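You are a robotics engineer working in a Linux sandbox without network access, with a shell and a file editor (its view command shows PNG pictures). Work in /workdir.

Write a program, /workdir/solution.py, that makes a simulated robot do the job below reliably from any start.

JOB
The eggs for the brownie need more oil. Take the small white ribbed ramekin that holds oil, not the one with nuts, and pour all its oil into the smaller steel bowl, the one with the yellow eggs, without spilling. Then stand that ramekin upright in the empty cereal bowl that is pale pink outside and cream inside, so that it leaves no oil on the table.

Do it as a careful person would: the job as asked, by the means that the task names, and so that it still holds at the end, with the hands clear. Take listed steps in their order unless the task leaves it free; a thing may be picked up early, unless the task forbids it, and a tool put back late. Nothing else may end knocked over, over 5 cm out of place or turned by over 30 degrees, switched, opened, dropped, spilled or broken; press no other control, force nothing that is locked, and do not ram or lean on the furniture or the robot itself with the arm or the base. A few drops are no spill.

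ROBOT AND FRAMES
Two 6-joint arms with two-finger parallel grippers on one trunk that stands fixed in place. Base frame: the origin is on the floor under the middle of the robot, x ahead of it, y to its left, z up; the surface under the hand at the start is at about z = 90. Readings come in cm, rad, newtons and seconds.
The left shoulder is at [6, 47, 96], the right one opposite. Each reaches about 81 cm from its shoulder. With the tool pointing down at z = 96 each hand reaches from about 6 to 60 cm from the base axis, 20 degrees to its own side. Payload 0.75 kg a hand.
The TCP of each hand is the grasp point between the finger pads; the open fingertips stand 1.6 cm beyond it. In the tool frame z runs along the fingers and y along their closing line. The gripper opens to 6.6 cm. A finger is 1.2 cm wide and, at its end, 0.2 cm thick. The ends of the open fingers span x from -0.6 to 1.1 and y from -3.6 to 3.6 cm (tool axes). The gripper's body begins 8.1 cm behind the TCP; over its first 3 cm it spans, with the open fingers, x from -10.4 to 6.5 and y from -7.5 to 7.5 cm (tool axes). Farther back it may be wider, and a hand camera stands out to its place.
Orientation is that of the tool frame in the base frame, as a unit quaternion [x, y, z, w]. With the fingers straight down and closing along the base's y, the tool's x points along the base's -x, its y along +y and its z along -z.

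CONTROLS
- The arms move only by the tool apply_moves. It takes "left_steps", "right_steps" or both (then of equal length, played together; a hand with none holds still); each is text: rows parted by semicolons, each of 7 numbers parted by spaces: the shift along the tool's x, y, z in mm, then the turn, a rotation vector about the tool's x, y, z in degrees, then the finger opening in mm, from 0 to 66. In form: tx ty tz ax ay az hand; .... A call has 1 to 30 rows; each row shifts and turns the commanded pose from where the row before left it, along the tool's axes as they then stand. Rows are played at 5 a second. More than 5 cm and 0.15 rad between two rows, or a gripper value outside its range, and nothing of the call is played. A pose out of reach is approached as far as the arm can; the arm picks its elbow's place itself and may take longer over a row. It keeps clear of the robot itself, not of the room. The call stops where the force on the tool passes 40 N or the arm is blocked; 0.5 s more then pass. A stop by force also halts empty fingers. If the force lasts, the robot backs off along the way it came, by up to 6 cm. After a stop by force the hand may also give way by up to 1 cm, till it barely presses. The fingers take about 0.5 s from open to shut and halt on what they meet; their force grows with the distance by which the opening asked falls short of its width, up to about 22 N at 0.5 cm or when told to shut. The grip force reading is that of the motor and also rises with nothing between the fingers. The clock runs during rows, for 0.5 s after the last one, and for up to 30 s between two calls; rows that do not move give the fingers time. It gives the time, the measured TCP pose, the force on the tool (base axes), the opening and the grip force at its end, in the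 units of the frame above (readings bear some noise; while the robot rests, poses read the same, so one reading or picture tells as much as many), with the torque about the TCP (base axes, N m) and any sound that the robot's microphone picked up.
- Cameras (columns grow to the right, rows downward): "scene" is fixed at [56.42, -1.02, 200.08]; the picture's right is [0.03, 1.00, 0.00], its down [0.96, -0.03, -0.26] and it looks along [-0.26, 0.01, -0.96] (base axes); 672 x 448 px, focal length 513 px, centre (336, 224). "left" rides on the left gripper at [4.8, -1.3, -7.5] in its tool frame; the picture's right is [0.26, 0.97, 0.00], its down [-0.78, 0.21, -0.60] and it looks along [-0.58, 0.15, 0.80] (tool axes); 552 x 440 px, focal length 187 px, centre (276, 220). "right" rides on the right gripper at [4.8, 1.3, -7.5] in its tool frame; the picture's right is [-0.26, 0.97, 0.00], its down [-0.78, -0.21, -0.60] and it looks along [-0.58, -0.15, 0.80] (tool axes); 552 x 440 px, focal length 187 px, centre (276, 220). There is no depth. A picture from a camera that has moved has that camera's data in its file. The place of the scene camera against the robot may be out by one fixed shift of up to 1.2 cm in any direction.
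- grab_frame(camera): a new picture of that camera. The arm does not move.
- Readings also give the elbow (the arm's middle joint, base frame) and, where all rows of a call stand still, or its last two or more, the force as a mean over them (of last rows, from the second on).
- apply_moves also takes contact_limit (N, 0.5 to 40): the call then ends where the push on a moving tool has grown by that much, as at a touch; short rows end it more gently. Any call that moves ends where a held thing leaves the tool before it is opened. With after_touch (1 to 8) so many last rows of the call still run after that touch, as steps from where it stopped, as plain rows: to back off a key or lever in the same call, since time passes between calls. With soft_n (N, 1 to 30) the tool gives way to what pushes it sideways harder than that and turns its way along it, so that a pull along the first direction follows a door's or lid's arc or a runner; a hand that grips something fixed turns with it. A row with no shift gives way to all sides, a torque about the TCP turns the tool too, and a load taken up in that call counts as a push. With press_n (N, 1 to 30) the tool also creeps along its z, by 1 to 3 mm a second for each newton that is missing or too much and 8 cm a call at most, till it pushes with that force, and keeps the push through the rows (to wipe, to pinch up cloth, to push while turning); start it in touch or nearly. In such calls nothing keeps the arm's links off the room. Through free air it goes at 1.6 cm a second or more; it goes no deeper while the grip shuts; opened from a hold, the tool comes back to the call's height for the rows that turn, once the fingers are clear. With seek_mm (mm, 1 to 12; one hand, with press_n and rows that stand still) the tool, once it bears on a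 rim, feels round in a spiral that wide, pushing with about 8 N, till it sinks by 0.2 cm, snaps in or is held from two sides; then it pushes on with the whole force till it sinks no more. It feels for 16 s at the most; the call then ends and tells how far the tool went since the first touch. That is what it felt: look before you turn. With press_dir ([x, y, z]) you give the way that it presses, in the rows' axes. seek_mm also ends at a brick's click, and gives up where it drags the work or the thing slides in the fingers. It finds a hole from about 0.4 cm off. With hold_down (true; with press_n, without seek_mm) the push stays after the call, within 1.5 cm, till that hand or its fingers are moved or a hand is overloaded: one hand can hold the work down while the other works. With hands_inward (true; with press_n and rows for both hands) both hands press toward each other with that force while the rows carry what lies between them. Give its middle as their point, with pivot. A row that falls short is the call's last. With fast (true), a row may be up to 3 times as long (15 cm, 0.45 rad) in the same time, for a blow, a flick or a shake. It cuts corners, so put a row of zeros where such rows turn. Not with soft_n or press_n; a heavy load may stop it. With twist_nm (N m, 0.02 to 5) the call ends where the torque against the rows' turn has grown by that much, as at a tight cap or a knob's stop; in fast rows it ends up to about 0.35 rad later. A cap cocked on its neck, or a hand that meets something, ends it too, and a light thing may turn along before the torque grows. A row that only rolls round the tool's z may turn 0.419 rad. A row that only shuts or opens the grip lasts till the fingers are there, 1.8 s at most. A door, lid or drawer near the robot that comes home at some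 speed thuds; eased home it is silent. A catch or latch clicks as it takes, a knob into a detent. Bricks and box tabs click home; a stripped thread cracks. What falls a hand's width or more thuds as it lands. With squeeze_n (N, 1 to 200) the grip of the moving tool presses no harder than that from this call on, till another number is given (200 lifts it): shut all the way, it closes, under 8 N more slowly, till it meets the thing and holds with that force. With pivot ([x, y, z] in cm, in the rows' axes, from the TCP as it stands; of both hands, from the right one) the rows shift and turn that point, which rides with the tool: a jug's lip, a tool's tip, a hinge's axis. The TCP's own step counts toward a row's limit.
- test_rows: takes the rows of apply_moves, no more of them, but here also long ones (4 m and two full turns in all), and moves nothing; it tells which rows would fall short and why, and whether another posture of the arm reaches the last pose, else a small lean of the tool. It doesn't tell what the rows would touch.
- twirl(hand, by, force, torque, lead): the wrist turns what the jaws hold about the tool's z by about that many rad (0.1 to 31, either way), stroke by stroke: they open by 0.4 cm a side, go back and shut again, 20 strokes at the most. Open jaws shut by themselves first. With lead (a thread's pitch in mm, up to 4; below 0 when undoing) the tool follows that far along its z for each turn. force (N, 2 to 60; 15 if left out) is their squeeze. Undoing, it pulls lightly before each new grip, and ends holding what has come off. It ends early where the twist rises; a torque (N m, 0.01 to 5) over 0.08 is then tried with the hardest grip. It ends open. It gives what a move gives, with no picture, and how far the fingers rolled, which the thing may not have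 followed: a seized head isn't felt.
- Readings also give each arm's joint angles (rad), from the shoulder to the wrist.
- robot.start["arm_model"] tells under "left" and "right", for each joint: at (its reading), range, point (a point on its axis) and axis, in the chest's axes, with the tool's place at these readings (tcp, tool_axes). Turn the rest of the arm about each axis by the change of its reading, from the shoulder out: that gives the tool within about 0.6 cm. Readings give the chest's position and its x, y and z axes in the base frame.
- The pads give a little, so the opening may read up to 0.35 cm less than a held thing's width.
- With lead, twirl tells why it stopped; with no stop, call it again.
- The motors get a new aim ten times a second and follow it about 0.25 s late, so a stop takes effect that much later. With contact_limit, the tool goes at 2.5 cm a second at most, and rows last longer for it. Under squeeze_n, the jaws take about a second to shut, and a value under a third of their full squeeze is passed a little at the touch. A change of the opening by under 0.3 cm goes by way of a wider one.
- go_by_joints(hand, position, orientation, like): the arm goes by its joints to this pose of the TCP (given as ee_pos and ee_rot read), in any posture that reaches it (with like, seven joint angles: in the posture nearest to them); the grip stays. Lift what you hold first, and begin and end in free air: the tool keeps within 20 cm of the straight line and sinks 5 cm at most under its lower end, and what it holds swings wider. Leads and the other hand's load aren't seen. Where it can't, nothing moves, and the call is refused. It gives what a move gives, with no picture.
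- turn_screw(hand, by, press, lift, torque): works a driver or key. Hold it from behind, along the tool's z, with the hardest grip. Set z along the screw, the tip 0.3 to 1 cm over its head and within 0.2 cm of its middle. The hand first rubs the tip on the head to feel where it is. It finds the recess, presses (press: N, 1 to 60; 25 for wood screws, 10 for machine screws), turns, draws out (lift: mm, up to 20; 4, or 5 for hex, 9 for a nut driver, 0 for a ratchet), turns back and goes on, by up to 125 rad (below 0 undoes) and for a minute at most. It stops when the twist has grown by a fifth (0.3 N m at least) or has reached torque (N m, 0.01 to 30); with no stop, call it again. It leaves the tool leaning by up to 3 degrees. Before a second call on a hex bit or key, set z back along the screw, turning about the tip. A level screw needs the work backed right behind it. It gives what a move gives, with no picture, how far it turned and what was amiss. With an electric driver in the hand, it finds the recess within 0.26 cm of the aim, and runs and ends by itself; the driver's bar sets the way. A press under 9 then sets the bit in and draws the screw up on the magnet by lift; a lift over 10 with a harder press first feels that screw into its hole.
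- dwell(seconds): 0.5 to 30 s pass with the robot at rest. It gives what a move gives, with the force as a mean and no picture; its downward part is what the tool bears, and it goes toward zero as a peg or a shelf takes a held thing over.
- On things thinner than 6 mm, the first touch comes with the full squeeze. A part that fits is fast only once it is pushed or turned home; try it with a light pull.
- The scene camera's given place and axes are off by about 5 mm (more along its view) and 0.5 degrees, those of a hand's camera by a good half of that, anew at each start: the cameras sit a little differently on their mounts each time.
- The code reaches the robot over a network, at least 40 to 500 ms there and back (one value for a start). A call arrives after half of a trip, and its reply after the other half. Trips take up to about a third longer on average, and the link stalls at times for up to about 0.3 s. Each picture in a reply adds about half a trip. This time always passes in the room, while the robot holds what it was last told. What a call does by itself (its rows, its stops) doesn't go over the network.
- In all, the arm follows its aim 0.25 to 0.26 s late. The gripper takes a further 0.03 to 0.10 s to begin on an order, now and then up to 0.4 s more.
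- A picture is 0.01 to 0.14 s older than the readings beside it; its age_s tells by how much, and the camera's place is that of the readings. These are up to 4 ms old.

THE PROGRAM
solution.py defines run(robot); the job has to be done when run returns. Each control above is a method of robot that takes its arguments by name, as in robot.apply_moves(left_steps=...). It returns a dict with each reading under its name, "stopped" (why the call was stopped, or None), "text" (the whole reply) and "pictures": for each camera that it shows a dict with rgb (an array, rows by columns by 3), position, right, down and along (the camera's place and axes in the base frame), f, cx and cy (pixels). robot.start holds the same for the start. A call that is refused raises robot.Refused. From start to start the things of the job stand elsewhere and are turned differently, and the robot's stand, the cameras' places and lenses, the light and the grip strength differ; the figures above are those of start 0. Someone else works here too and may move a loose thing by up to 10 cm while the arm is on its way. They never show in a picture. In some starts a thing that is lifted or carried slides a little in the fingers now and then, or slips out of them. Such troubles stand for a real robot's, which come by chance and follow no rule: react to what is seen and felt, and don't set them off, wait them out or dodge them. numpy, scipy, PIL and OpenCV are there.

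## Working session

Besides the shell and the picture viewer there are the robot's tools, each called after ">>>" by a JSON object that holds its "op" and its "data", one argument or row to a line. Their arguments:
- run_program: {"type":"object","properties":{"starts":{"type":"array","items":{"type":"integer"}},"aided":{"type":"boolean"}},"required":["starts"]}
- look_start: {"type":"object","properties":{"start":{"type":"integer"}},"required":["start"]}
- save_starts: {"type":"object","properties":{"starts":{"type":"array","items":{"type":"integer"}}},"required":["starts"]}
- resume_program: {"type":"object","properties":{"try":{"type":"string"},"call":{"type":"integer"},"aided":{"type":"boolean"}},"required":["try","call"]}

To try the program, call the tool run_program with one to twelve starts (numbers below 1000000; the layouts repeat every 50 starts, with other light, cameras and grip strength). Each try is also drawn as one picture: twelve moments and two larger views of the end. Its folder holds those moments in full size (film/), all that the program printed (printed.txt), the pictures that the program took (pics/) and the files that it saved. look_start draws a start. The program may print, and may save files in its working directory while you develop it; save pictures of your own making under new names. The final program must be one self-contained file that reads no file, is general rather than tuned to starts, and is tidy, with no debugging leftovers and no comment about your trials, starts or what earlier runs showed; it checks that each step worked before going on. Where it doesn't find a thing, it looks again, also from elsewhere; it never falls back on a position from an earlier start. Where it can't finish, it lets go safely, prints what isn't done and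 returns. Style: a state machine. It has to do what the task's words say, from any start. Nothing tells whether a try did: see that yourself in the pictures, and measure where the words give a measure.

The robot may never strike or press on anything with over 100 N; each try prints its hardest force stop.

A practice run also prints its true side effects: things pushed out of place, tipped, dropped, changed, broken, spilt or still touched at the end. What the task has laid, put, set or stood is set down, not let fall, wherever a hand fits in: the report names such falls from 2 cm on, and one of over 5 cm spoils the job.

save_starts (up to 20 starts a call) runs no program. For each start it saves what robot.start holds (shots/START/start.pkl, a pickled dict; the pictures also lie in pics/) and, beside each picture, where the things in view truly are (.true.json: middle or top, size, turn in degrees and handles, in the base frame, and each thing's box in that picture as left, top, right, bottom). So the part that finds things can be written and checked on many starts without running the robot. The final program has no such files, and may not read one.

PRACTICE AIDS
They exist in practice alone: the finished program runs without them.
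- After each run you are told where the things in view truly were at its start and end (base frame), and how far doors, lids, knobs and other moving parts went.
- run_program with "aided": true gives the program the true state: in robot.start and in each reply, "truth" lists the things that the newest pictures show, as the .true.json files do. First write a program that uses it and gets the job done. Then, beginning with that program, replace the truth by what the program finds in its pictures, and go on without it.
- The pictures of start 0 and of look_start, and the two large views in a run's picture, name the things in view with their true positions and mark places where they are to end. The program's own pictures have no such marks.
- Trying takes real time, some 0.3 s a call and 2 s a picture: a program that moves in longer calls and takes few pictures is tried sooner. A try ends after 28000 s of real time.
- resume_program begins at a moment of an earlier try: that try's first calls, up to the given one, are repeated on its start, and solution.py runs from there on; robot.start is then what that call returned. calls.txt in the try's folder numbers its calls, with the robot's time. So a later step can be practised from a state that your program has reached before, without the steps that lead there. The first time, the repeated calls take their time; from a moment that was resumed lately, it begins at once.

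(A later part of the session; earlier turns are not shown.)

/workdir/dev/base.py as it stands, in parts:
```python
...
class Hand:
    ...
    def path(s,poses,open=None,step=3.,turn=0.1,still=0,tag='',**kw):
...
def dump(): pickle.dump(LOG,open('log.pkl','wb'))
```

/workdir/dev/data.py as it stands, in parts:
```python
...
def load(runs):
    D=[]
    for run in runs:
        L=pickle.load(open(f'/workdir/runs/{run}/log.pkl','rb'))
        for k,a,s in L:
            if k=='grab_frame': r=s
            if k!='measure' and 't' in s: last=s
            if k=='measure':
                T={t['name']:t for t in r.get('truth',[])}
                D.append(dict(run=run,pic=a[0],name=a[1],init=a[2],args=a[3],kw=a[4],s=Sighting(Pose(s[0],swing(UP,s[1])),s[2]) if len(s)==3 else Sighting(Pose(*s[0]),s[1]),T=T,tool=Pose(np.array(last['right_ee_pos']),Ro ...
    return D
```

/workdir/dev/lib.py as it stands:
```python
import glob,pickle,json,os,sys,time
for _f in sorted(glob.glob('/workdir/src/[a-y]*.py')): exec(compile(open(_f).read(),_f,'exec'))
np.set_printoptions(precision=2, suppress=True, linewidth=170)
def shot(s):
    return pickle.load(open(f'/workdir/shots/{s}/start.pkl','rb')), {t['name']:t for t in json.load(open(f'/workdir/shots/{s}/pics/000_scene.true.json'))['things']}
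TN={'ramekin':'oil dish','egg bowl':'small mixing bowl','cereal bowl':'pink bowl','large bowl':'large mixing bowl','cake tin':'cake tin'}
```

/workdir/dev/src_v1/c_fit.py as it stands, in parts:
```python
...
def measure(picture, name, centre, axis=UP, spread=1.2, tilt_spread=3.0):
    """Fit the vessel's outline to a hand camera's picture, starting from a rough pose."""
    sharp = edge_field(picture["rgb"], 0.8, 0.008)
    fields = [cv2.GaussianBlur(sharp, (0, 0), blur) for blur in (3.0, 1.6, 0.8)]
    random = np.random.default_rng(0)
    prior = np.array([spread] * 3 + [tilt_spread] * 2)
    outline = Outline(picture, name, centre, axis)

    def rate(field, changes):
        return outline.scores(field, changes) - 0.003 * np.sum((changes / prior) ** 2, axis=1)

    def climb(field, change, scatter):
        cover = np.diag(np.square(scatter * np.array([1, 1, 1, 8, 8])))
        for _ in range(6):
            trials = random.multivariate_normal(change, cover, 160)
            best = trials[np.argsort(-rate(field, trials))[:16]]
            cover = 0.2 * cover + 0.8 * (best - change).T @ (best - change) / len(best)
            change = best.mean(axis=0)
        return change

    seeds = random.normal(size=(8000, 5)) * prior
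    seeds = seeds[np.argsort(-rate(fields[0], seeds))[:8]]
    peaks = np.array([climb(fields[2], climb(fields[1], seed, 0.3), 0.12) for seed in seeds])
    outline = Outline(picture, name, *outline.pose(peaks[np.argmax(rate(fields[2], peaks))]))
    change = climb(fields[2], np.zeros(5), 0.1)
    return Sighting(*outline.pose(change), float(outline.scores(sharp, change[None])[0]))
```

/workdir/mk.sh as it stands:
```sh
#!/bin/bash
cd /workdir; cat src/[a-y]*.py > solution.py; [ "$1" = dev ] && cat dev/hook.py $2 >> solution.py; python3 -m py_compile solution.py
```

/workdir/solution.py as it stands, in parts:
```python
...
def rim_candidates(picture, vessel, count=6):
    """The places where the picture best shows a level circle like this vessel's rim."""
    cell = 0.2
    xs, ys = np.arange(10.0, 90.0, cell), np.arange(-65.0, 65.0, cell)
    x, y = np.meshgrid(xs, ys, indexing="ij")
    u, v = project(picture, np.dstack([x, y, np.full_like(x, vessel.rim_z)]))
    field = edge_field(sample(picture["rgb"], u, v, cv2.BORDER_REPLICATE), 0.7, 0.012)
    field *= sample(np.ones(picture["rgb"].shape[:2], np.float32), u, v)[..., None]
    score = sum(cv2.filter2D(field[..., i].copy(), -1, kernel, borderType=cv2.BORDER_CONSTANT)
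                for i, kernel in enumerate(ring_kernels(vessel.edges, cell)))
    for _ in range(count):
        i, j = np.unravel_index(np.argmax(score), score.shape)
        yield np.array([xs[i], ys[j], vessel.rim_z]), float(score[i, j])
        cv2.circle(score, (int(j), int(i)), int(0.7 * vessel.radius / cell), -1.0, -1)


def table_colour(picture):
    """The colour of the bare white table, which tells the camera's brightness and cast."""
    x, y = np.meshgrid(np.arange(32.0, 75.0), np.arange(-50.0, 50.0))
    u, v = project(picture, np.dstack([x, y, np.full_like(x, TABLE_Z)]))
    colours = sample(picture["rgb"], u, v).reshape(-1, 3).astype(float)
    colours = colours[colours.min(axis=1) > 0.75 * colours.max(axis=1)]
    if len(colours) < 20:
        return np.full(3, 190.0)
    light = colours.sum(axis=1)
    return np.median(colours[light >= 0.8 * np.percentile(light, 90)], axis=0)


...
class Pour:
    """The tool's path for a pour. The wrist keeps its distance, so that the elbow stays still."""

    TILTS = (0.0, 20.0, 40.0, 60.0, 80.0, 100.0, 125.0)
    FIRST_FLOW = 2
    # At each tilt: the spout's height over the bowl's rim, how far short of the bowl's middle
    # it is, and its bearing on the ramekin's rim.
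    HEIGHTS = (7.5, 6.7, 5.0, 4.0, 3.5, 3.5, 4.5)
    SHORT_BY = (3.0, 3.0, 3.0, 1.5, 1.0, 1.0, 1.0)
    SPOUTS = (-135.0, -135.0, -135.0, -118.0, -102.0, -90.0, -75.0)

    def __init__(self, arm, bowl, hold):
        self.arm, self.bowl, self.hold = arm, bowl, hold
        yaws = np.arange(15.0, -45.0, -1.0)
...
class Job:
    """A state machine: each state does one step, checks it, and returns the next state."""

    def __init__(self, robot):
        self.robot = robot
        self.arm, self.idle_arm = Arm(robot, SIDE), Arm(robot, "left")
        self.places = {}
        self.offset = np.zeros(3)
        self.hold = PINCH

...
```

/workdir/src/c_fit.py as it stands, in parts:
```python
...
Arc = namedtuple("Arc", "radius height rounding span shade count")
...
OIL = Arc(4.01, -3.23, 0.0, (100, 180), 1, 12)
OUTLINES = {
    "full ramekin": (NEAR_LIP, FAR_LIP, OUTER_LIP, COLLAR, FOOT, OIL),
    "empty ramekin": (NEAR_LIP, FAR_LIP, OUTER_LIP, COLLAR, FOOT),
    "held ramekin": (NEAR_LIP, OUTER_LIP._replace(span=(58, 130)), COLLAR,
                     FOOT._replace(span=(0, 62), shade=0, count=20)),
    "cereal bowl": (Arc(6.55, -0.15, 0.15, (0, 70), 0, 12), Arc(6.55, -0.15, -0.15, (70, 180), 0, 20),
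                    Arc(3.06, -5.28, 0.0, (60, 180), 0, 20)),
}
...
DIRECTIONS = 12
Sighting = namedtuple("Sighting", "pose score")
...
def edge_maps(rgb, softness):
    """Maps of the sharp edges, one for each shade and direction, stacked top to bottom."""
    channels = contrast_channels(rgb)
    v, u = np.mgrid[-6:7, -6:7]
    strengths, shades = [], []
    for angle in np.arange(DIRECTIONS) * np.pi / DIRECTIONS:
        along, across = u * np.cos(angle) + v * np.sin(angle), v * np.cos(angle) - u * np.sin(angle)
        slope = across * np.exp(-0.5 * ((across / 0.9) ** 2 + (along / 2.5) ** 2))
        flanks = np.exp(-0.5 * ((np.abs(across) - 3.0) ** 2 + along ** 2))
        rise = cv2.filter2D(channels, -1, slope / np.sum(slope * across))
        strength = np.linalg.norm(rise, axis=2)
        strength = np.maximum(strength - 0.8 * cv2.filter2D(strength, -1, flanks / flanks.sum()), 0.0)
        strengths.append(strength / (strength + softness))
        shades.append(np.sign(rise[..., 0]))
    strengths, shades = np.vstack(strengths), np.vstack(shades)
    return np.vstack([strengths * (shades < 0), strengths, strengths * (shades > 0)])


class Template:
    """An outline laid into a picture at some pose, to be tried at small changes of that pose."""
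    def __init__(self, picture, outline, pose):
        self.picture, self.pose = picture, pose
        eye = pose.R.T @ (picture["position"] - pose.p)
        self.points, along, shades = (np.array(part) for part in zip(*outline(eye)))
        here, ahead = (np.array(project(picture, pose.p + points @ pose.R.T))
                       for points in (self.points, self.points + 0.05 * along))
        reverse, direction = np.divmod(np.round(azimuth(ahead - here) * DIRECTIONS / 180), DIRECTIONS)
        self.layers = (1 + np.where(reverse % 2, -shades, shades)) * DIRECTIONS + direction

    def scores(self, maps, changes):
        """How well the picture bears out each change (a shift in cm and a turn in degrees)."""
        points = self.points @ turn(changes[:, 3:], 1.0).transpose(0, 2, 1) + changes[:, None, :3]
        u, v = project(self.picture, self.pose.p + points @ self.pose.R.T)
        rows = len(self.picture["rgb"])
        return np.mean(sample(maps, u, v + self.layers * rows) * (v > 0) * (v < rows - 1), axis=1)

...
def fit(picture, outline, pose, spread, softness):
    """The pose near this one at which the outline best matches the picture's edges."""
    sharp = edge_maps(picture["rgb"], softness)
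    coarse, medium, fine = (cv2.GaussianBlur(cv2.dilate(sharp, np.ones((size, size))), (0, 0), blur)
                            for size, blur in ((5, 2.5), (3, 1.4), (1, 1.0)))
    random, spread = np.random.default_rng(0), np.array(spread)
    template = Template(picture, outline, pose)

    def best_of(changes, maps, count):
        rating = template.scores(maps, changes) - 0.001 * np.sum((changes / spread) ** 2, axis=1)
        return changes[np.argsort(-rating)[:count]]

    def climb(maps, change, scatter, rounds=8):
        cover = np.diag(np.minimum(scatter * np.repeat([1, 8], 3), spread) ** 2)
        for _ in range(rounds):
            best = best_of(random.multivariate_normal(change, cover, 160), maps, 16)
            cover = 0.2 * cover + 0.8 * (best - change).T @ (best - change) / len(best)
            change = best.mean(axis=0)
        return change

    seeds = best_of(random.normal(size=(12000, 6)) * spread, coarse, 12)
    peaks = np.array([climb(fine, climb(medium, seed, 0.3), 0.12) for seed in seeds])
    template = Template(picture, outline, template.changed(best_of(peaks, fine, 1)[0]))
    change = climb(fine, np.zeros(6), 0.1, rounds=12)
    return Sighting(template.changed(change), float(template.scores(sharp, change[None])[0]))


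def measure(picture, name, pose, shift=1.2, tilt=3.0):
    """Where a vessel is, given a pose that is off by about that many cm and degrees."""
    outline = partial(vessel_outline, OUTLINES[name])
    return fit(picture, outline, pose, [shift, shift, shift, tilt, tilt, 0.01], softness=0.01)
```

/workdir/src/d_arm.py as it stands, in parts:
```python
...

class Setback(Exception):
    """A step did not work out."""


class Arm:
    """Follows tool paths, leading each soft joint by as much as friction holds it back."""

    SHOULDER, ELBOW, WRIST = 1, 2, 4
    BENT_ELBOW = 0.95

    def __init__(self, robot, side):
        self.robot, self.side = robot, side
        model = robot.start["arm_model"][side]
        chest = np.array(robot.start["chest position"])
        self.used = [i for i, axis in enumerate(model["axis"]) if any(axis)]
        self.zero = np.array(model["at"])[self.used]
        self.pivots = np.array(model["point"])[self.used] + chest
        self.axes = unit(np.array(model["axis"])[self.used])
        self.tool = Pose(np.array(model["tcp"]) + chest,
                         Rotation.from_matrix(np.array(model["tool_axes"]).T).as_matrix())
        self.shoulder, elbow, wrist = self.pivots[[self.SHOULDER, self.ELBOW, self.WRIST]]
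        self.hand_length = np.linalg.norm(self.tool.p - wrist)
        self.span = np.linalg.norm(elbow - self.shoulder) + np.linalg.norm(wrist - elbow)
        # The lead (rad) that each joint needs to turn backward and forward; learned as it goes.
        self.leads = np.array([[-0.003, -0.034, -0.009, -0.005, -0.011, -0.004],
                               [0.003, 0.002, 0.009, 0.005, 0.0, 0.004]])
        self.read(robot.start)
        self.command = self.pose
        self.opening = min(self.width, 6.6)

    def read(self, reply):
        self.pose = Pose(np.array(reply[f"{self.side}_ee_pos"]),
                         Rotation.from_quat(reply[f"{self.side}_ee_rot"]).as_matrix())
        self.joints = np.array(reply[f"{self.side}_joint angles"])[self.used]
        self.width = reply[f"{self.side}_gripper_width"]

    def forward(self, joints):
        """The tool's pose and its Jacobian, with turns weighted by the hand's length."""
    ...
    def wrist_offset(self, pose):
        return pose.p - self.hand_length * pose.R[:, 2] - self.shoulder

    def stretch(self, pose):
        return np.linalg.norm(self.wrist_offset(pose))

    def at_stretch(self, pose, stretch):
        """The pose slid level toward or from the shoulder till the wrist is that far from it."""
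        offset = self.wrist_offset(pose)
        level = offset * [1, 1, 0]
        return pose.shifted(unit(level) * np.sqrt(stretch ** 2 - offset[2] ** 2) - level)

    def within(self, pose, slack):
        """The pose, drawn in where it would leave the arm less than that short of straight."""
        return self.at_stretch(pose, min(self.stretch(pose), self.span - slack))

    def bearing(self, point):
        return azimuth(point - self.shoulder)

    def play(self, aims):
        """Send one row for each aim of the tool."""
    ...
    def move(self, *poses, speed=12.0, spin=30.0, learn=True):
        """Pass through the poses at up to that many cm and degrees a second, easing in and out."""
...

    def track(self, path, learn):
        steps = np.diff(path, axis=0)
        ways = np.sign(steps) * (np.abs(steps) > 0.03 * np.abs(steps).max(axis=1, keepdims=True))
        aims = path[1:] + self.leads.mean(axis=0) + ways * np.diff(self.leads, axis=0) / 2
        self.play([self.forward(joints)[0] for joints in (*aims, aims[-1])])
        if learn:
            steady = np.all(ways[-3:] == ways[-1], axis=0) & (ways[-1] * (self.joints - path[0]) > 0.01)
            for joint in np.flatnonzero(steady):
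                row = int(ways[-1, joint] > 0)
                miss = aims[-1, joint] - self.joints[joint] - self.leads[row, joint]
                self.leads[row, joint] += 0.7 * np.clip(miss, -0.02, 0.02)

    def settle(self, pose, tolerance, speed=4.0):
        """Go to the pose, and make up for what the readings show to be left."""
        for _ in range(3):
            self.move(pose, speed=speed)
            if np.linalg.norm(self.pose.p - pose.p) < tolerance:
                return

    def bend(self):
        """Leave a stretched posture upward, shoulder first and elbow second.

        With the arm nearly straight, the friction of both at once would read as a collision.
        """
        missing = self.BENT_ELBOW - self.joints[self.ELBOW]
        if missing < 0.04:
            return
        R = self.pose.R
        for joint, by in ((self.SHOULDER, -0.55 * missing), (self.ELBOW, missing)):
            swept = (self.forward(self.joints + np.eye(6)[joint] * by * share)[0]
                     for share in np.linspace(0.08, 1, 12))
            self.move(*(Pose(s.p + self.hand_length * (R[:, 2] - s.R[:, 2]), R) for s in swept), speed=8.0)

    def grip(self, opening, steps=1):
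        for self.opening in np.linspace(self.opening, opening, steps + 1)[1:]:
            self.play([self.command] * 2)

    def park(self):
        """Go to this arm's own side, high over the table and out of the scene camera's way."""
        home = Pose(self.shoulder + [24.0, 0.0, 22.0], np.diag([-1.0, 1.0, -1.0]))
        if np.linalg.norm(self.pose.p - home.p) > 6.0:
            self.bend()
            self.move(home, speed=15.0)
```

```bash
cd /workdir && cp -r src dev/src_v2 && cat > src/a_head.py <<'E'
"""Pour the ramekin of oil into the egg bowl, then stand the ramekin in the cereal bowl.

The ramekin is wider than the gripper opens, so the right hand pinches its wall, with the
fingers leaning away from the shoulder for reach. The scene camera finds the vessels; the hand
camera then measures them against the fingers. Lengths are in cm, in the base frame. A vessel's
frame has its origin in the middle of the rim and its z along the vessel's axis.
"""
from collections import namedtuple
from functools import partial

import cv2
import numpy as np
from scipy.spatial.transform import Rotation

UP = np.array([0.0, 0.0, 1.0])
FINGERS_DOWN = np.diag([-1.0, 1.0, -1.0])
TABLE_Z = 90.0


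class Setback(Exception):
    """A step did not work out."""


# ---------------------------------------------------------------- geometry

def unit(v):
    return v / np.maximum(np.linalg.norm(v, axis=-1, keepdims=True), 1e-9)


def turn(axis, degrees):
    return Rotation.from_rotvec(np.radians(degrees) * np.asarray(axis, float)).as_matrix()


def heading(degrees):
    return np.array([np.cos(np.radians(degrees)), np.sin(np.radians(degrees)), 0.0])


def azimuth(v):
    return np.degrees(np.arctan2(v[1], v[0]))


def angle_between(a, b):
    return float(np.degrees(np.arccos(np.clip(a @ b, -1.0, 1.0))))


def flat_distance(a, b):
    return np.linalg.norm((a - b)[..., :2], axis=-1)


class Pose(namedtuple("Pose", "p R")):
    @property
    def axis(self):
        return self.R[:, 2]

    def __matmul__(self, other):
        return Pose(self.p + self.R @ other.p, self.R @ other.R)

    def inverse(self):
        return Pose(-self.R.T @ self.p, self.R.T)

    def place(self, points):
        return self.p + points @ self.R.T

    def shifted(self, by):
        return Pose(self.p + by, self.R)

    def step_to(self, other):
        """Shift and rotation vector, in this pose's axes, that lead to the other pose."""
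        step = self.inverse() @ other
        return step.p, Rotation.from_matrix(step.R).as_rotvec()

    def toward(self, other, share):
        shift, spin = self.step_to(other)
        return self @ Pose(share * shift, Rotation.from_rotvec(share * spin).as_matrix())


def standing(centre, bearing, axis=UP):
    """The frame of a vessel with this axis, turned so that its x points along the bearing."""
    return Pose(centre, turn(unit(np.cross(UP, axis)), angle_between(UP, axis)) @ turn(UP, bearing))


class Picture(namedtuple("Picture", "rgb camera f cx cy")):
    def project(self, points):
        """Pixel of each point; points behind the camera land far outside the picture."""
        right, down, depth = np.moveaxis(self.camera.inverse().place(points), -1, 0)
        scale = self.f / np.maximum(depth, 0.5)
        return np.where(depth > 0.5, [self.cx + scale * right, self.cy + scale * down], -1e3)


def sample(image, u, v, border=cv2.BORDER_CONSTANT):
    return cv2.remap(image, u.astype(np.float32), v.astype(np.float32), cv2.INTER_LINEAR,
                     borderMode=border)


E
cat > src/b_find.py <<'E'
# ---------------------------------------------------------------- finding vessels from above

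# A vessel: its height and radius, the radii of the edges at its rim, how clearly these must
# show, and the kind of colour that must fill some share of its mouth.
Vessel = namedtuple("Vessel", "height radius edges clarity colour share")
VESSELS = {
    "full ramekin": Vessel(4.6, 4.5, (3.85, 4.45), 0.62, "olive", 0.3),
    "empty ramekin": Vessel(4.6, 4.5, (3.85, 4.45), 0.62, "pale", 0.8),
    "egg bowl": Vessel(9.6, 11.0, (9.9, 10.9), 0.5, "yellow", 0.12),
    "cereal bowl": Vessel(6.1, 6.75, (6.7,), 0.4, "cream", 0.6),
    "large bowl": Vessel(11.9, 14.0, (13.0, 14.0), 0.3, "brown", 0.4),
    "cake tin": Vessel(7.5, 10.5, (10.0, 10.4), 0.52, "dark", 0.8),
}


def contrast_channels(rgb):
    """Brightness, redness and yellowness, on a scale that the exposure does not change."""
    rgb = np.log(rgb.astype(np.float32) + 25.0)
    grey = rgb.mean(axis=2)
    return np.dstack([grey, 1.2 * (rgb[..., 0] - rgb[..., 1]), 1.5 * (grey - rgb[..., 2])])


def edge_field(rgb):
    """The edge direction at each pixel as a doubled angle; faint and strong edges count alike."""
    smooth = cv2.GaussianBlur(contrast_channels(rgb), (0, 0), 0.8) / 32.0
    du, dv = cv2.Scharr(smooth, -1, 1, 0), cv2.Scharr(smooth, -1, 0, 1)
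    uu, vv, uv = (product.sum(axis=2) for product in (du * du, dv * dv, du * dv))
    return np.array([uu - vv, 2 * uv]) / (uu + vv + 0.012 ** 2)


def ring_kernels(radii):
    half = int(max(radii)) + 4
    v, u = np.mgrid[-half:half + 1, -half:half + 1]
    distance, angle = np.hypot(u, v), np.arctan2(v, u)
    ring = sum(np.exp(-0.5 * ((distance - radius) / 0.6) ** 2) for radius in radii)
    return np.array([np.cos(2 * angle), np.sin(2 * angle)]) * ring / ring.sum()


def rim_candidates(picture, vessel, count=6, cell=0.2):
    """The places where the picture best shows a level circle like this vessel's rim."""
    x, y = np.mgrid[10.0:90.0:cell, -65.0:65.0:cell]
    grid = np.dstack([x, y, np.full_like(x, TABLE_Z + vessel.height)])
    pixels = picture.project(grid)
    field = edge_field(sample(picture.rgb, *pixels, cv2.BORDER_REPLICATE))
    field *= sample(np.ones(picture.rgb.shape[:2], np.float32), *pixels)
    clarity = sum(cv2.filter2D(part, -1, kernel, borderType=cv2.BORDER_CONSTANT)
                  for part, kernel in zip(field, ring_kernels(np.array(vessel.edges) / cell)))
    for _ in range(count):
        row, column = np.unravel_index(np.argmax(clarity), clarity.shape)
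        yield grid[row, column], float(clarity[row, column])
        cv2.circle(clarity, (int(column), int(row)), int(0.7 * vessel.radius / cell), -1.0, -1)


def table_colour(picture):
    """The colour of the bare white table, which tells the camera's brightness and cast."""
    x, y = np.mgrid[32.0:75.0, -50.0:50.0]
    pixels = picture.project(np.dstack([x, y, np.full_like(x, TABLE_Z)]))
    colours = sample(picture.rgb, *pixels).reshape(-1, 3).astype(float)
    colours = colours[colours.min(axis=1) > 0.75 * colours.max(axis=1)]
    if len(colours) < 20:
        return np.full(3, 190.0)
    light = colours.sum(axis=1)
    return np.median(colours[light >= 0.8 * np.percentile(light, 90)], axis=0)


def mouth_colours(picture, pose, radius):
    """The share of a vessel's mouth that shows each kind of colour."""
    r, a = np.meshgrid(0.8 * radius * np.sqrt(np.linspace(0.02, 1, 14)), np.linspace(0, 6.13, 40))
    pixels = picture.project(pose.place(np.dstack([r * np.cos(a), r * np.sin(a), 0 * r])))
    colours = sample(picture.rgb, *pixels).reshape(-1, 3) / table_colour(picture)
    red, green, blue = colours[colours.sum(axis=1) > 0].T
    kinds = {
        "olive": (blue < 0.86 * green) & (blue > 0.4 * green) & (abs(red - green) < 0.13 * green),
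        "yellow": (blue < 0.45 * green) & (red > 0.98 * green) & (red < 1.55 * green),
        "brown": (red > 1.2 * green) & (blue > 0.5 * green),
        "cream": (green > 0.62) & (blue > 0.8 * green) & (blue < 0.99 * red),
        "pale": (green > 0.5) & (blue > 0.88 * green) & (red < 1.12 * green),
        "dark": (green < 0.55) & (blue > 0.88 * green) & (red < 1.12 * green),
    }
    return {kind: mask.sum() / max(len(mask), 1) for kind, mask in kinds.items()}


def find(picture, name, last_seen=None):
    """The middle of the vessel's rim, or None. Where it was last seen, a part of its rim will do."""
    vessel = VESSELS[name]
    for centre, clarity in rim_candidates(picture, vessel):
        if last_seen is not None and flat_distance(centre, last_seen) < 0.7 and clarity > 0.25:
            return centre
        if clarity > vessel.clarity:
            colours = mouth_colours(picture, standing(centre, 0.0), vessel.radius)
            if colours[vessel.colour] > vessel.share:
                return centre
    return None


E
python3 - <<'E'
s=open('/workdir/src/c_fit.py').read()
s=s.replace('''(Arc(6.55, -0.15, 0.15, (0, 70), 0, 12), Arc(6.55, -0.15, -0.15, (70, 180), 0, 20),
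                    Arc(3.06, -5.28, 0.0, (60, 180), 0, 20)),''','''(PINK_LIP, CREAM_LIP, FLOOR),''')
s=s.replace('OUTLINES = {','''PINK_LIP = Arc(6.55, -0.06, 0.0, (0, 60), -1, 16)
CREAM_LIP = Arc(6.55, -0.15, -0.15, (60, 150), 0, 16)
FLOOR = Arc(3.07, -5.32, 0.0, (0, 180), 0, 18)
OUTLINES = {''')
s=s.replace('''        eye = pose.R.T @ (picture["position"] - pose.p)
''','''        eye = pose.inverse().place(picture.camera.p)
''').replace('''        here, ahead = (np.array(project(picture, pose.p + points @ pose.R.T))
                       for points in (self.points, self.points + 0.05 * along))
        reverse, direction = np.divmod(np.round(azimuth(ahead - here) * DIRECTIONS / 180), DIRECTIONS)
''','''        here, ahead = (picture.project(pose.place(self.points + by * along)) for by in (0.0, 0.05))
        sector = np.round(azimuth(ahead - here) * DIRECTIONS / 180)
        reverse, direction = np.divmod(sector, DIRECTIONS)
''').replace('project(self.picture, self.pose.p + points @ self.pose.R.T)','self.picture.project(self.pose.place(points))').replace('picture["rgb"]','picture.rgb')
s=s.replace('strengths * (shades > 0)])\n\n\nclass','strengths * (shades > 0)])\n\n\nclass')
i=s.index('def measure(')
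s=s[:i]+'''def measure(picture, name, pose, shift, tilt):
    """A vessel's pose, from one that is off by about that many cm and degrees."""
    outline = partial(vessel_outline, OUTLINES[name])
    spread = np.array([shift, shift, shift, tilt, tilt, 0.01])
    for wider in (1.0, 2.0):
        seen = fit(picture, outline, pose, wider * spread, softness=0.01)
        if seen.score > 0.36:
            return seen.pose
    raise Setback(f"the hand camera does not show the {name} where it should be")


class Eyes:
    """Takes pictures, and finds from the open fingers how the hand camera sits on its mount."""

    def __init__(self, robot, arm):
        self.robot, self.arm = robot, arm
        self.mount = None

    def grab(self, camera):
        frame = self.robot.grab_frame(camera=camera)["pictures"][camera]
        axes = np.array([frame["right"], frame["down"], frame["along"]]).T
        pose = Pose(np.array(frame["position"]), Rotation.from_matrix(axes).as_matrix())
        return Picture(frame["rgb"], pose, frame["f"], frame["cx"], frame["cy"])

    def scene(self):
        return self.grab("scene")

    def hand(self):
        picture, tool = self.grab(self.arm.side), self.arm.pose
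        if self.mount is None:
            fingers = fit(picture, finger_outline, tool, np.full(6, 0.45), softness=0.04)
            if fingers.score < 0.5:
                raise Setback("the hand camera does not show the open fingers")
            self.mount = picture.camera.inverse() @ tool @ fingers.pose.inverse() @ picture.camera
        return picture._replace(camera=picture.camera @ self.mount)


'''
s=s.replace('random, spread = np.random.default_rng(0), np.array(spread)','random = np.random.default_rng(0)')
open('/workdir/src/c_fit.py','w').write(s)

s=open('/workdir/src/d_arm.py').read()
s=s.replace('''class Setback(Exception):
    """A step did not work out."""


''','')
s=s.replace('''    BENT_ELBOW = 0.95
''','''    BENT_ELBOW = 0.95
    # The lead (rad) that each joint needs to turn backward and forward, and what a load adds.
    LEADS = np.array([[-0.003, -0.034, -0.009, -0.005, -0.011, -0.004],
                      [0.003, 0.0, 0.009, 0.005, 0.0, 0.004]])
    LOAD = np.array([[0.0, -0.016, -0.006, 0.0, -0.003, 0.0],
                     [0.0, -0.004, -0.002, 0.0, -0.003, 0.0]])
''')
i=s.index('        # The lead (rad) that each joint needs to turn backward and forward; learned'); j=s.index('        self.read(robot.start)')
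s=s[:i]+'        self.leads, self.loaded = self.LEADS.copy(), False\n'+s[j:]
i=s.index('    def within('); j=s.index('    def bearing(')
s=s[:i]+'''    def raised(self, pose, z):
        """The pose lifted to at least that height, and drawn in where that would strain the arm."""
        high = pose.shifted(max(z - pose.p[2], 0.0) * UP)
        limit = max(self.stretch(pose), self.span - 4.0)
        return self.at_stretch(high, min(self.stretch(high), limit))

'''+s[j:]
i=s.index('    def track('); j=s.index('    def bend(')
s=s[:i]+'''    def track(self, path, learn):
        """Follow a path of joint angles, and learn the leads from where the joints come to rest."""
        steps = np.diff(path, axis=0)
        ways = np.sign(steps) * (np.abs(steps) > 0.03 * np.abs(steps).max(axis=1, keepdims=True))
        leads = self.leads + self.loaded * self.LOAD
        aims = path[1:] + leads.mean(axis=0) + ways * np.diff(leads, axis=0) / 2
        self.play([self.forward(joints)[0] for joints in (*aims, aims[-1])])
        steady = np.all(ways[-3:] == ways[-1], axis=0) & (ways[-1] * (self.joints - path[0]) > 0.01)
        misses = np.clip(path[-1] - self.joints, -0.02, 0.02)
        for joint in np.flatnonzero(steady & learn):
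            self.leads[int(ways[-1, joint] > 0), joint] += 0.7 * misses[joint]

    def miss(self, pose):
        return np.linalg.norm(self.pose.p - pose.p)

    def settle(self, pose, tolerance):
        """Go to the pose, and make up for what the readings show to be left."""
        for _ in range(3):
            self.move(pose, speed=4.0)
            if self.miss(pose) < tolerance:
                return

'''+s[j:]
s=s.replace('''np.diag([-1.0, 1.0, -1.0]))
        if np.linalg.norm(self.pose.p - home.p) > 6.0:
            self.bend()
''','''FINGERS_DOWN)
        if self.miss(home) > 6.0:
''').replace('pose.R[:, 2] - self.shoulder','pose.axis - self.shoulder')
open('/workdir/src/d_arm.py','w').write(s)
E
cat > src/e_job.py <<'E'
# ---------------------------------------------------------------- the job

RAMEKIN = VESSELS["full ramekin"]
# The tool in the ramekin's frame while it pinches the wall.
PINCH = Pose(np.array([0.3, 4.15, -0.4]), turn([0, 1, 0], -35.0) @ FINGERS_DOWN)
# The parts of the hand that hang lowest, in the tool frame: fingertips, knuckles and camera.
LOW_PARTS = np.array([[x, side * y, z] for side in (-1, 1)
                      for x, y, z in ((0.5, 1.6, 1.6), (2.5, 6.5, -5.5), (7.0, 3.5, -8.0))])
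WIDE_OPEN = 6.6
TRAVEL_Z = TABLE_Z + 17.0
MAX_SETBACKS = 10


class Pour:
    """The tool's path for a pour. The wrist keeps its distance, so that the elbow stays still."""

    TILTS = (0.0, 20.0, 40.0, 60.0, 80.0, 100.0, 125.0)
    FIRST_FLOW = 2
    # At each tilt: the spout's height over the bowl's rim, how far short of the bowl's middle
    # it is, and its bearing on the ramekin's rim.
    HEIGHTS = (7.5, 6.7, 5.0, 4.0, 3.5, 3.5, 4.5)
    SHORT_BY = (3.0, 3.0, 3.0, 1.5, 1.0, 1.0, 1.0)
    SPOUTS = (-135.0, -135.0, -135.0, -118.0, -102.0, -90.0, -75.0)

    def __init__(self, arm, bowl, hold):
        self.arm, self.bowl, self.hold = arm, bowl, hold
        yaws = np.arange(15.0, -45.0, -1.0)
        needs = np.array([[arm.stretch(self.ideal(tilt, yaw)) for yaw in yaws]
                          for tilt in self.TILTS])
        first = needs[:self.FIRST_FLOW] = needs[self.FIRST_FLOW]
        self.stretch = min(np.clip(arm.span - 3.5, first.min(), first[0]), arm.span - 0.8)
        self.yaws = yaws[np.argmin(np.maximum(needs, self.stretch), axis=1)]
        spouts = np.array([(self.at(tilt) @ hold.inverse()).place(RAMEKIN.radius * self.spout(tilt))
                           for tilt in self.TILTS[self.FIRST_FLOW:]])
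        if flat_distance(spouts, bowl).max() > 0.7 * VESSELS["egg bowl"].radius:
            raise Setback("the egg bowl is out of reach")

    def spout(self, tilt):
        return heading(np.interp(tilt, self.TILTS, self.SPOUTS))

    def ideal(self, tilt, yaw):
        height, short_by = (np.interp(tilt, self.TILTS, row) for row in (self.HEIGHTS, self.SHORT_BY))
        bearing, spout = self.arm.bearing(self.bowl), self.spout(tilt)
        R = turn(UP, bearing + yaw) @ turn(np.cross(UP, spout), tilt)
        place = standing(self.bowl, bearing).place([-short_by, 1.0, height])
        return Pose(place - RAMEKIN.radius * R @ spout, R) @ self.hold

    def at(self, tilt):
        yaw = np.interp(tilt, self.TILTS, self.yaws)
        return self.arm.at_stretch(self.ideal(tilt, yaw), self.stretch)

    def between(self, begin, end):
        return [self.at(tilt) for tilt in np.linspace(begin, end, int(abs(end - begin) / 4) + 2)[1:]]


class Job:
    """A state machine: each state does one step, checks it, and returns the next state."""

    def __init__(self, robot):
        self.robot = robot
        self.arm, self.idle_arm = Arm(robot, "right"), Arm(robot, "left")
        self.eyes = Eyes(robot, self.arm)
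        self.places = {}            # where each vessel was last seen from above
        self.offset = np.zeros(3)   # from such a place to where the arm's readings have it
        self.stand = None           # where the ramekin was picked up
        self.hold = None            # the tool in the ramekin's frame, while it is held
        self.seat = None            # where the ramekin is to stand in the cereal bowl
        self.emptied = self.seated = False
        self.setbacks = 0

    def run(self):
        state = self.survey
        while state:
            try:
                state = state()
            except (Setback, self.robot.Refused) as trouble:
                print(f"{state.__name__}: {trouble}")
                self.setbacks += 1
                state = self.recover if self.setbacks < MAX_SETBACKS + 4 else None
        if not self.emptied:
            print("Not done: the oil has not all been poured into the egg bowl.")
        if not self.seated:
            print("Not done: the ramekin was not seen standing upright in the cereal bowl.")

    # ------------------------------------------------------------ states

    def survey(self):
        """Find the vessels with the scene camera or, failing that, with the hand camera."""
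        self.idle_arm.park()
        self.arm.park()
        self.arm.grip(WIDE_OPEN)
        needed = {self.ramekin_name} | (set() if self.emptied else {"egg bowl", "cereal bowl"})
        others = {name for name in VESSELS if "ramekin" not in name}
        found = {}
        for picture in self.overviews():
            for name in (needed | others) - set(found):
                centre = find(picture, name, self.places.get(name))
                if centre is not None:
                    self.places[name] = found[name] = centre
            if needed <= set(found):
                return self.approach
        raise Setback(f"no camera shows the {' or the '.join(sorted(needed - set(found)))}")

    def approach(self):
        """Come down over the ramekin in two stages, measuring it at each."""
        centre = self.places[self.ramekin_name]
        bearing = self.clear_bearing(centre)
        ramekin = standing(centre, bearing)
        self.travel((ramekin @ PINCH).shifted(8.0 * UP - 3.0 * heading(bearing)), speed=12.0)
        ramekin = measure(self.eyes.hand(), self.ramekin_name, ramekin, 1.2, 4.0)
        self.arm.settle((standing(ramekin.p, bearing, ramekin.axis) @ PINCH).shifted(4.5 * UP), 0.4)
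        ramekin = measure(self.eyes.hand(), self.ramekin_name, ramekin, 0.5, 3.0)
        self.offset = ramekin.p - centre
        self.stand = standing(ramekin.p, bearing, ramekin.axis)
        return self.grasp

    def grasp(self):
        pinch = self.stand @ PINCH
        self.arm.grip(1.6 if self.emptied else 2.4)
        self.arm.move(pinch.shifted(0.3 * UP), speed=4.0)
        if self.arm.miss(pinch) > 1.3:
            raise Setback("the fingers did not get astride the ramekin's wall")
        self.arm.settle(pinch, 0.25)
        self.arm.grip(0.0, steps=3)
        self.hold, self.arm.loaded = PINCH, True
        self.check_hold(self.eyes.hand())
        return self.lift

    def lift(self):
        self.arm.move(self.arm.pose.shifted(2.5 * UP), speed=3.0)
        self.check_hold(self.eyes.hand())
        self.rise()
        return self.aim if self.emptied else self.carry

    def carry(self):
        """Bring the ramekin to the egg bowl, and make sure that the bowl is still there."""
        self.check_hold(self.eyes.hand())
        plan = self.plan_pour()
        self.travel(plan.at(0.0))
        if flat_distance(self.relocate("egg bowl"), plan.bowl) > 1.5:
            raise Setback("the egg bowl has been moved")
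        return self.pour

    def pour(self):
        """Tip the ramekin slowly, stopping short of the flow to see how it sits in the fingers."""
        plan = self.plan_pour()
        self.arm.move(plan.at(0.0), *plan.between(0.0, 20.0), speed=6.0, spin=15.0)
        for tilt in (80.0, Pour.TILTS[-1]):
            self.check_hold(self.eyes.hand())
            self.arm.move(*self.plan_pour().between(self.tilt, tilt), speed=6.0, spin=10.0)
        return self.drain

    def drain(self):
        """Hold the ramekin mouth down till no more oil shows in it."""
        for _ in range(4):
            self.arm.read(self.robot.dwell(seconds=5.0))
            picture = self.eyes.hand()
            self.check_hold(picture)
            if mouth_colours(picture, self.held, RAMEKIN.radius)["yellow"] < 0.04 and self.tilt > 105:
                self.emptied = True
                return self.level
        raise Setback("the ramekin has not run empty")

    def level(self):
        self.arm.move(*self.plan_pour().between(self.tilt, 0.0), speed=8.0, spin=25.0)
        self.check_hold(self.eyes.hand())
        return self.resume()

    def aim(self):
        """Hover over the cereal bowl, and measure it and the ramekin in the same pictures."""
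        centre = self.relocate("cereal bowl")
        bearing = self.clear_bearing(centre)
        bowl = standing(centre, bearing)
        self.travel((bowl @ self.hold).shifted(8.5 * UP - 2.0 * heading(bearing)))
        bowl = self.sight_bowl(bowl, bearing, 1.2)
        self.arm.settle((bowl @ self.hold).shifted(6.5 * bowl.axis - 0.5 * heading(bearing)), 0.4)
        bowl = self.sight_bowl(bowl, bearing, 0.5)
        self.seat = bowl.shifted(0.15 * bowl.axis)
        return self.set_down

    def set_down(self):
        self.lower_to(self.seat)
        if self.arm.miss(self.seat @ self.hold) > 0.8:
            raise Setback("the ramekin did not get down to its seat")
        self.let_go()
        return self.verify

    def verify(self):
        ramekin = measure(self.eyes.hand(), "empty ramekin", self.seat, 0.6, 5.0)
        if angle_between(ramekin.axis, self.seat.axis) > 10 or abs(ramekin.p[2] - self.seat.p[2]) > 1:
            raise Setback("the ramekin stands askew")
        self.seated = True
        return self.withdraw

    def withdraw(self):
        self.rise()
        self.arm.park()

    def put_back(self):
        """Stand the ramekin where it was picked up, to take it anew or to give up."""
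        self.travel((self.stand @ self.hold).shifted(7.0 * UP))
        self.lower_to(self.stand)
        self.let_go()
        return self.recover

    def recover(self):
        """Get clear of the vessels, and take the job up from what the hand now holds."""
        if self.hold is None or not self.pinches():
            self.let_go()
        elif self.tilt > 15 and flat_distance(self.held.p, self.places["egg bowl"]) < 13:
            return self.level
        self.rise()
        return self.resume()

    def resume(self):
        spent = self.setbacks >= MAX_SETBACKS
        if self.hold is None:
            return self.withdraw if spent or self.seated else self.survey
        if spent or not (self.emptied or self.hold_is_sound()):
            return self.put_back
        return self.aim if self.emptied else self.carry

    # ------------------------------------------------------------ what the states share

    @property
    def ramekin_name(self):
        return "empty ramekin" if self.emptied else "full ramekin"

    @property
    def held(self):
        return self.arm.pose @ self.hold.inverse()

    @property
    def tilt(self):
        return angle_between(self.held.axis, UP)

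    def pinches(self):
        return 0.15 < self.arm.width < 1.5

    def hold_is_sound(self):
        shift, spin = PINCH.step_to(self.hold)
        return np.linalg.norm(shift) < 1.5 and np.degrees(np.linalg.norm(spin)) < 20

    def check_hold(self, picture):
        """Feel that the ramekin is between the fingers, and see how it sits there."""
        if not self.pinches():
            raise Setback("the fingers do not hold the ramekin")
        self.hold = measure(picture, "held ramekin", self.held, 0.4, 4.0).inverse() @ self.arm.pose

    def sight_bowl(self, bowl, bearing, shift):
        picture = self.eyes.hand()
        self.check_hold(picture)
        bowl = measure(picture, "cereal bowl", bowl, shift, 3.0)
        return standing(bowl.p, bearing, bowl.axis)

    def overviews(self):
        yield self.eyes.scene()
        yield self.eyes.scene()
        for bearing in (20.0, 35.0, 50.0, 65.0):
            place = self.arm.shoulder + 48.0 * heading(bearing) + 20.0 * UP
            self.arm.move(Pose(place, turn(UP, bearing) @ turn([0, 1, 0], -20.0) @ FINGERS_DOWN))
            yield self.eyes.hand()

    def relocate(self, name):
        """Where a bowl stands now. If the arm hides it, carry the ramekin aside and look again."""
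        centre = find(self.eyes.scene(), name, self.places[name])
        if centre is None:
            aside = np.r_[self.arm.shoulder[:2] + [34.0, 0.0], TRAVEL_Z + 2.0]
            self.travel(standing(aside, 0.0) @ self.hold)
            centre = find(self.eyes.scene(), name, self.places[name])
        if centre is None:
            raise Setback(f"the scene camera does not show the {name}")
        self.places[name] = centre
        return centre + self.offset

    def clear_bearing(self, centre):
        """A bearing from which the hand can pinch a ramekin there without touching a neighbour."""
        for aside in (0.0, -15.0, 15.0, -30.0, 30.0, -45.0, 45.0):
            bearing = self.arm.bearing(centre) + aside
            parts = (standing(centre, bearing) @ PINCH).place(LOW_PARTS)
            if all(np.all((flat_distance(parts, place) > VESSELS[name].radius + 1.0)
                          | (parts[:, 2] > place[2] + 1.0))
                   for name, place in self.places.items()
                   if "ramekin" not in name
                   and not (name == "cereal bowl" and flat_distance(centre, place) < 4.0)):
                return bearing
        raise Setback("there is no room for the hand")

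    def plan_pour(self):
        return Pour(self.arm, self.places["egg bowl"] + self.offset, self.hold)

    def rise(self):
        if self.arm.pose.p[2] < TRAVEL_Z - 2.0:
            self.arm.move(self.arm.raised(self.arm.pose, TRAVEL_Z), speed=6.0)

    def travel(self, goal, speed=7.0):
        """Go to the pose at a height where a held ramekin clears everything on the table."""
        self.rise()
        if self.hold is not None:
            self.arm.bend()
        self.arm.move(self.arm.raised(goal, TRAVEL_Z), goal, speed=speed)

    def lower_to(self, seat):
        goal = seat @ self.hold
        self.arm.move(goal.shifted(3.0 * seat.axis), speed=4.0)
        self.arm.settle(goal.shifted(1.2 * seat.axis), 0.25)
        self.arm.move(goal, speed=2.0, learn=False)

    def let_go(self):
        """Open the fingers only a little, as there may be no more room, and draw them off upward."""
        if self.arm.opening < 1.0:
            self.arm.grip(self.arm.width + 0.5)
        self.hold, self.arm.loaded = None, False
        if self.arm.pose.p[2] < TABLE_Z + 9.0:
            self.arm.move(self.arm.pose.shifted(5.5 * UP), speed=3.0, learn=False)


def run(robot):
    Job(robot).run()
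E
cat > dev/hook.py <<'E'


# ======== development hook
import pickle as _pk
np.set_printoptions(precision=2, suppress=True, linewidth=200)
_LOG=[]; _OUT=[]; _run=run; _fit=fit; _find=find; _move=Arm.move; _last={}; _mc=mouth_colours
def _p(*a): _OUT.append(' '.join(str(x) for x in a))
def _tr(r): return [(t['name'][:6],t['centre'],t['tilt']) for t in r.get('truth',[]) if t['name'] in ('oil dish','cereal bowl')]
class _Rob:
    def __init__(s,r): s._r=r; s.start=r.start; s.Refused=r.Refused; s.n=0
    def __getattr__(s,k):
        f=getattr(s._r,k)
        def g(**kw):
            r=f(**kw); s.n+=1; _LOG.append((k,kw,r)); _last['n']=s.n
            if 't' in r: _last['r']=r
            if r['stopped'] or 'sound' in r['text'] or 'out of reach' in r['text']: _p('!!',s.n,[l for l in r['text'].split('\n') if not l.startswith(('left_','right_','chest','right joints','left joints'))])
            if k=='grab_frame': _p('  pic',s.n,kw['camera'],_tr(r))
            return r
        return g
def fit(picture,outline,pose,spread,softness):
    s=_fit(picture,outline,pose,spread,softness); r=_last['r']
    name='f' if outline is finger_outline else [k for k,v in OUTLINES.items() if v is outline.args[0]][0]
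    T=Pose(np.array(r['right_ee_pos']),Rotation.from_quat(r['right_ee_rot']).as_matrix()); P=T@PINCH.inverse()
    _LOG.append(('fit',((picture.rgb,tuple(picture.camera),*picture[2:]),name,tuple(pose),spread),(tuple(s.pose),s.score)))
    _p('    fit',name[:4],s.pose.p,'d',s.pose.p-pose.p,'ax',np.degrees(s.pose.axis[:2]).round(1),'sc %.2f'%s.score,*(('hold',s.pose.inverse().place(T.p),np.degrees(P.R.T@s.pose.axis)[:2].round(1)) if name[0]=='h' else ()))
    return s
def find(picture,name,last=None):
    c=_find(picture,name,last)
    if name not in ('large bowl','cake tin'): _p('    find',name,c)
    return c
def _mv(self,*poses,**k):
    try: return _move(self,*poses,**k)
    finally:
        r=_last.get('r') or self.robot.start
        _p(' mv',_last.get('n'),self.side[0],'t',r['t'],poses[-1].p.round(1),'err',self.pose.p-poses[-1].p,'F',np.round(r[self.side+'_force']),'w',self.width,'el %.2f'%self.joints[2],'lead',(1000*self.leads[:,1:3].T).round().astype(int).ravel())
Arm.move=_mv
def _wrap(n,f):
    def g(self,*a,**k): _p('==',n); return f(self,*a,**k)
    g.__name__=n; return g
for _n in ('survey','approach','grasp','lift','carry','pour','drain','level','aim','set_down','verify','withdraw','recover','put_back'):
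    if hasattr(Job,_n): setattr(Job,_n,_wrap(_n,getattr(Job,_n)))
_grip=Arm.grip
def _g(self,o,*a,**k):
    peek='truth' in self.robot.start and self.loaded
    if peek: self.robot.grab_frame(camera='right')
    _grip(self,o,*a,**k)
    if peek: self.robot.grab_frame(camera='right')
Arm.grip=_g
_print=print
def print(*a): _print(*a); _p('>>',*a)
def run(robot):
    try: _run(_Rob(robot))
    finally:
        _pk.dump(_LOG,open('log.pkl','wb')); open('trace.txt','w').write('\n'.join(_OUT)+'\n')
E
cat > dev/fitlib.py <<'E'
from lib import *
def pic(p): return Picture(p['rgb'],Pose(np.array(p['position']),np.array([p['right'],p['down'],p['along']]).T),p['f'],p['cx'],p['cy'])
def draw(p,name,s,size=400,txt=''):
    o=Template(p,partial(vessel_outline,OUTLINES[name]) if name!='f' else finger_outline,s.pose); u,v=p.project(s.pose.place(o.points))
    cu,cv=(u.max()+u.min())/2,(v.max()+v.min())/2; h=max(np.ptp(u),np.ptp(v))*0.56; k=size/2/h
    M=np.array([[k,0,size/2-k*cu],[0,k,size/2-k*cv]])
    im=cv2.warpAffine(p.rgb,M,(size,size),flags=cv2.INTER_CUBIC)
    for a,b in zip(u,v): cv2.circle(im,(int(16*(k*a+M[0,2])),int(16*(k*b+M[1,2]))),16,(255,0,0),-1,cv2.LINE_AA,4)
    cv2.putText(im,'%.2f %s'%(s.score,txt),(3,14),0,.5,(255,255,0),1)
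    return im
def sheet(ims,n,f='/workdir/dev/g.png'):
    ims=ims+[0*ims[0]]*(-len(ims)%n)
    cv2.imwrite(f,np.vstack([np.hstack(ims[i:i+n]) for i in range(0,len(ims),n)])[:,:,::-1])
def fits(run):
    out=[]
    for k,a,s in pickle.load(open(f'/workdir/runs/{run}/log.pkl','rb')):
        if k=='grab_frame': T={t['name']:t for t in s.get('truth',[])}
        if k=='fit': out.append(dict(pic=Picture(a[0][0],Pose(*a[0][1]),*a[0][2:]),name=a[1],init=Pose(*a[2]),spread=a[3],s=Sighting(Pose(*s[0]),s[1]),T=T,run=run))
    return out
E
cat > dev/show.py <<'E'
from fitlib import *
F=[f for r in sys.argv[1].split(',') for f in fits(r)]
if len(sys.argv)>2: F=[F[int(i)] for i in sys.argv[2:]] if sys.argv[2].lstrip('-').isdigit() else [f for f in F if f['name'][:4] in sys.argv[2:]]
sheet([draw(f['pic'],f['name'],f['s'],300,f['run'][9:]) for f in F],min(6,len(F)))
E
cat > dev/t_find.py <<'E'
from fitlib import *
TN['full ramekin']='oil dish'; del TN['ramekin']
R={n:[] for n in TN}; Fa={n:[] for n in VESSELS}
for s in [*range(20),*range(50,70),*range(100,120)]:
    st,T=shot(s); p=pic(st['pictures']['scene'])
    for n,v in VESSELS.items():
        t=T.get(TN.get(n)); c=None if t is None else np.array(t.get('centre',t.get('top'))); got=(s,0,0)
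        for q,sc in rim_candidates(p,v):
            sh=mouth_colours(p,standing(q,0),v.radius)[v.colour]
            if c is not None and flat_distance(q,c)<2.5: got=(s,sc,sh)
            elif sh>v.share: Fa[n].append((round(sc,2),s))
        if c is not None: R[n].append(got)
for n in VESSELS:
    a=np.array(R.get(n,[(0,0,0)])); print(n,len(a),'clarity',np.sort(a[:,1])[:6],'share',np.sort(a[:,2])[:6],'false',sorted(Fa[n])[-4:])
E
./mk.sh dev; cd dev; python3 t_find.py
```

```text
full ramekin 60 clarity [0.41 0.45 0.46 0.47 0.48 0.57] share [0.52 0.52 0.53 0.54 0.54 0.54] false [(0.53, 100), (0.59, 69), (0.6, 6), (0.6, 106)]
empty ramekin 1 clarity [0] share [0] false [(0.44, 111), (0.44, 112), (0.45, 116), (0.46, 113)]
egg bowl 60 clarity [0.85 0.89 0.89 0.89 0.89 0.9 ] share [0.21 0.24 0.24 0.24 0.27 0.27] false [(0.36, 69), (0.36, 114), (0.37, 118), (0.38, 18)]
cereal bowl 60 clarity [0.58 0.72 0.72 0.73 0.73 0.75] share [0.67 0.98 0.99 0.99 0.99 0.99] false []
large bowl 60 clarity [0.   0.32 0.32 0.34 0.35 0.38] share [0.   0.25 0.84 0.91 0.91 0.92] false [(0.22, 107)]
cake tin 60 clarity [0.   0.   0.   0.   0.   0.46] share [0. 0. 0. 0. 0. 1.] false [(0.66, 10), (0.76, 54), (0.79, 2), (0.81, 109)]
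```

```bash
cd /workdir/dev; sed -i 's/flat_distance(q,c)<2.5: got=(s,sc,sh)/flat_distance(q,c)<3.5: got=max(got,(s,sc,sh))/' t_find.py; python3 t_find.py
```

```text
full ramekin 60 clarity [0.86 0.86 0.87 0.87 0.87 0.88] share [0.76 0.77 0.79 0.8  0.81 0.81] false [(0.49, 105), (0.49, 115), (0.52, 110), (0.53, 100)]
empty ramekin 1 clarity [0] share [0] false [(0.44, 111), (0.44, 112), (0.45, 116), (0.46, 113)]
egg bowl 60 clarity [0.85 0.89 0.89 0.89 0.89 0.9 ] share [0.21 0.24 0.24 0.24 0.27 0.27] false [(0.36, 69), (0.36, 114), (0.37, 118), (0.38, 18)]
cereal bowl 60 clarity [0.58 0.72 0.72 0.73 0.73 0.75] share [0.67 0.98 0.99 0.99 0.99 0.99] false []
large bowl 60 clarity [0.   0.32 0.32 0.34 0.35 0.38] share [0.   0.25 0.84 0.91 0.91 0.92] false [(0.22, 107)]
cake tin 60 clarity [0.   0.   0.   0.46 0.47 0.5 ] share [0. 0. 0. 1. 1. 1.] false [(0.49, 56), (0.61, 115), (0.79, 2), (0.81, 109)]
```

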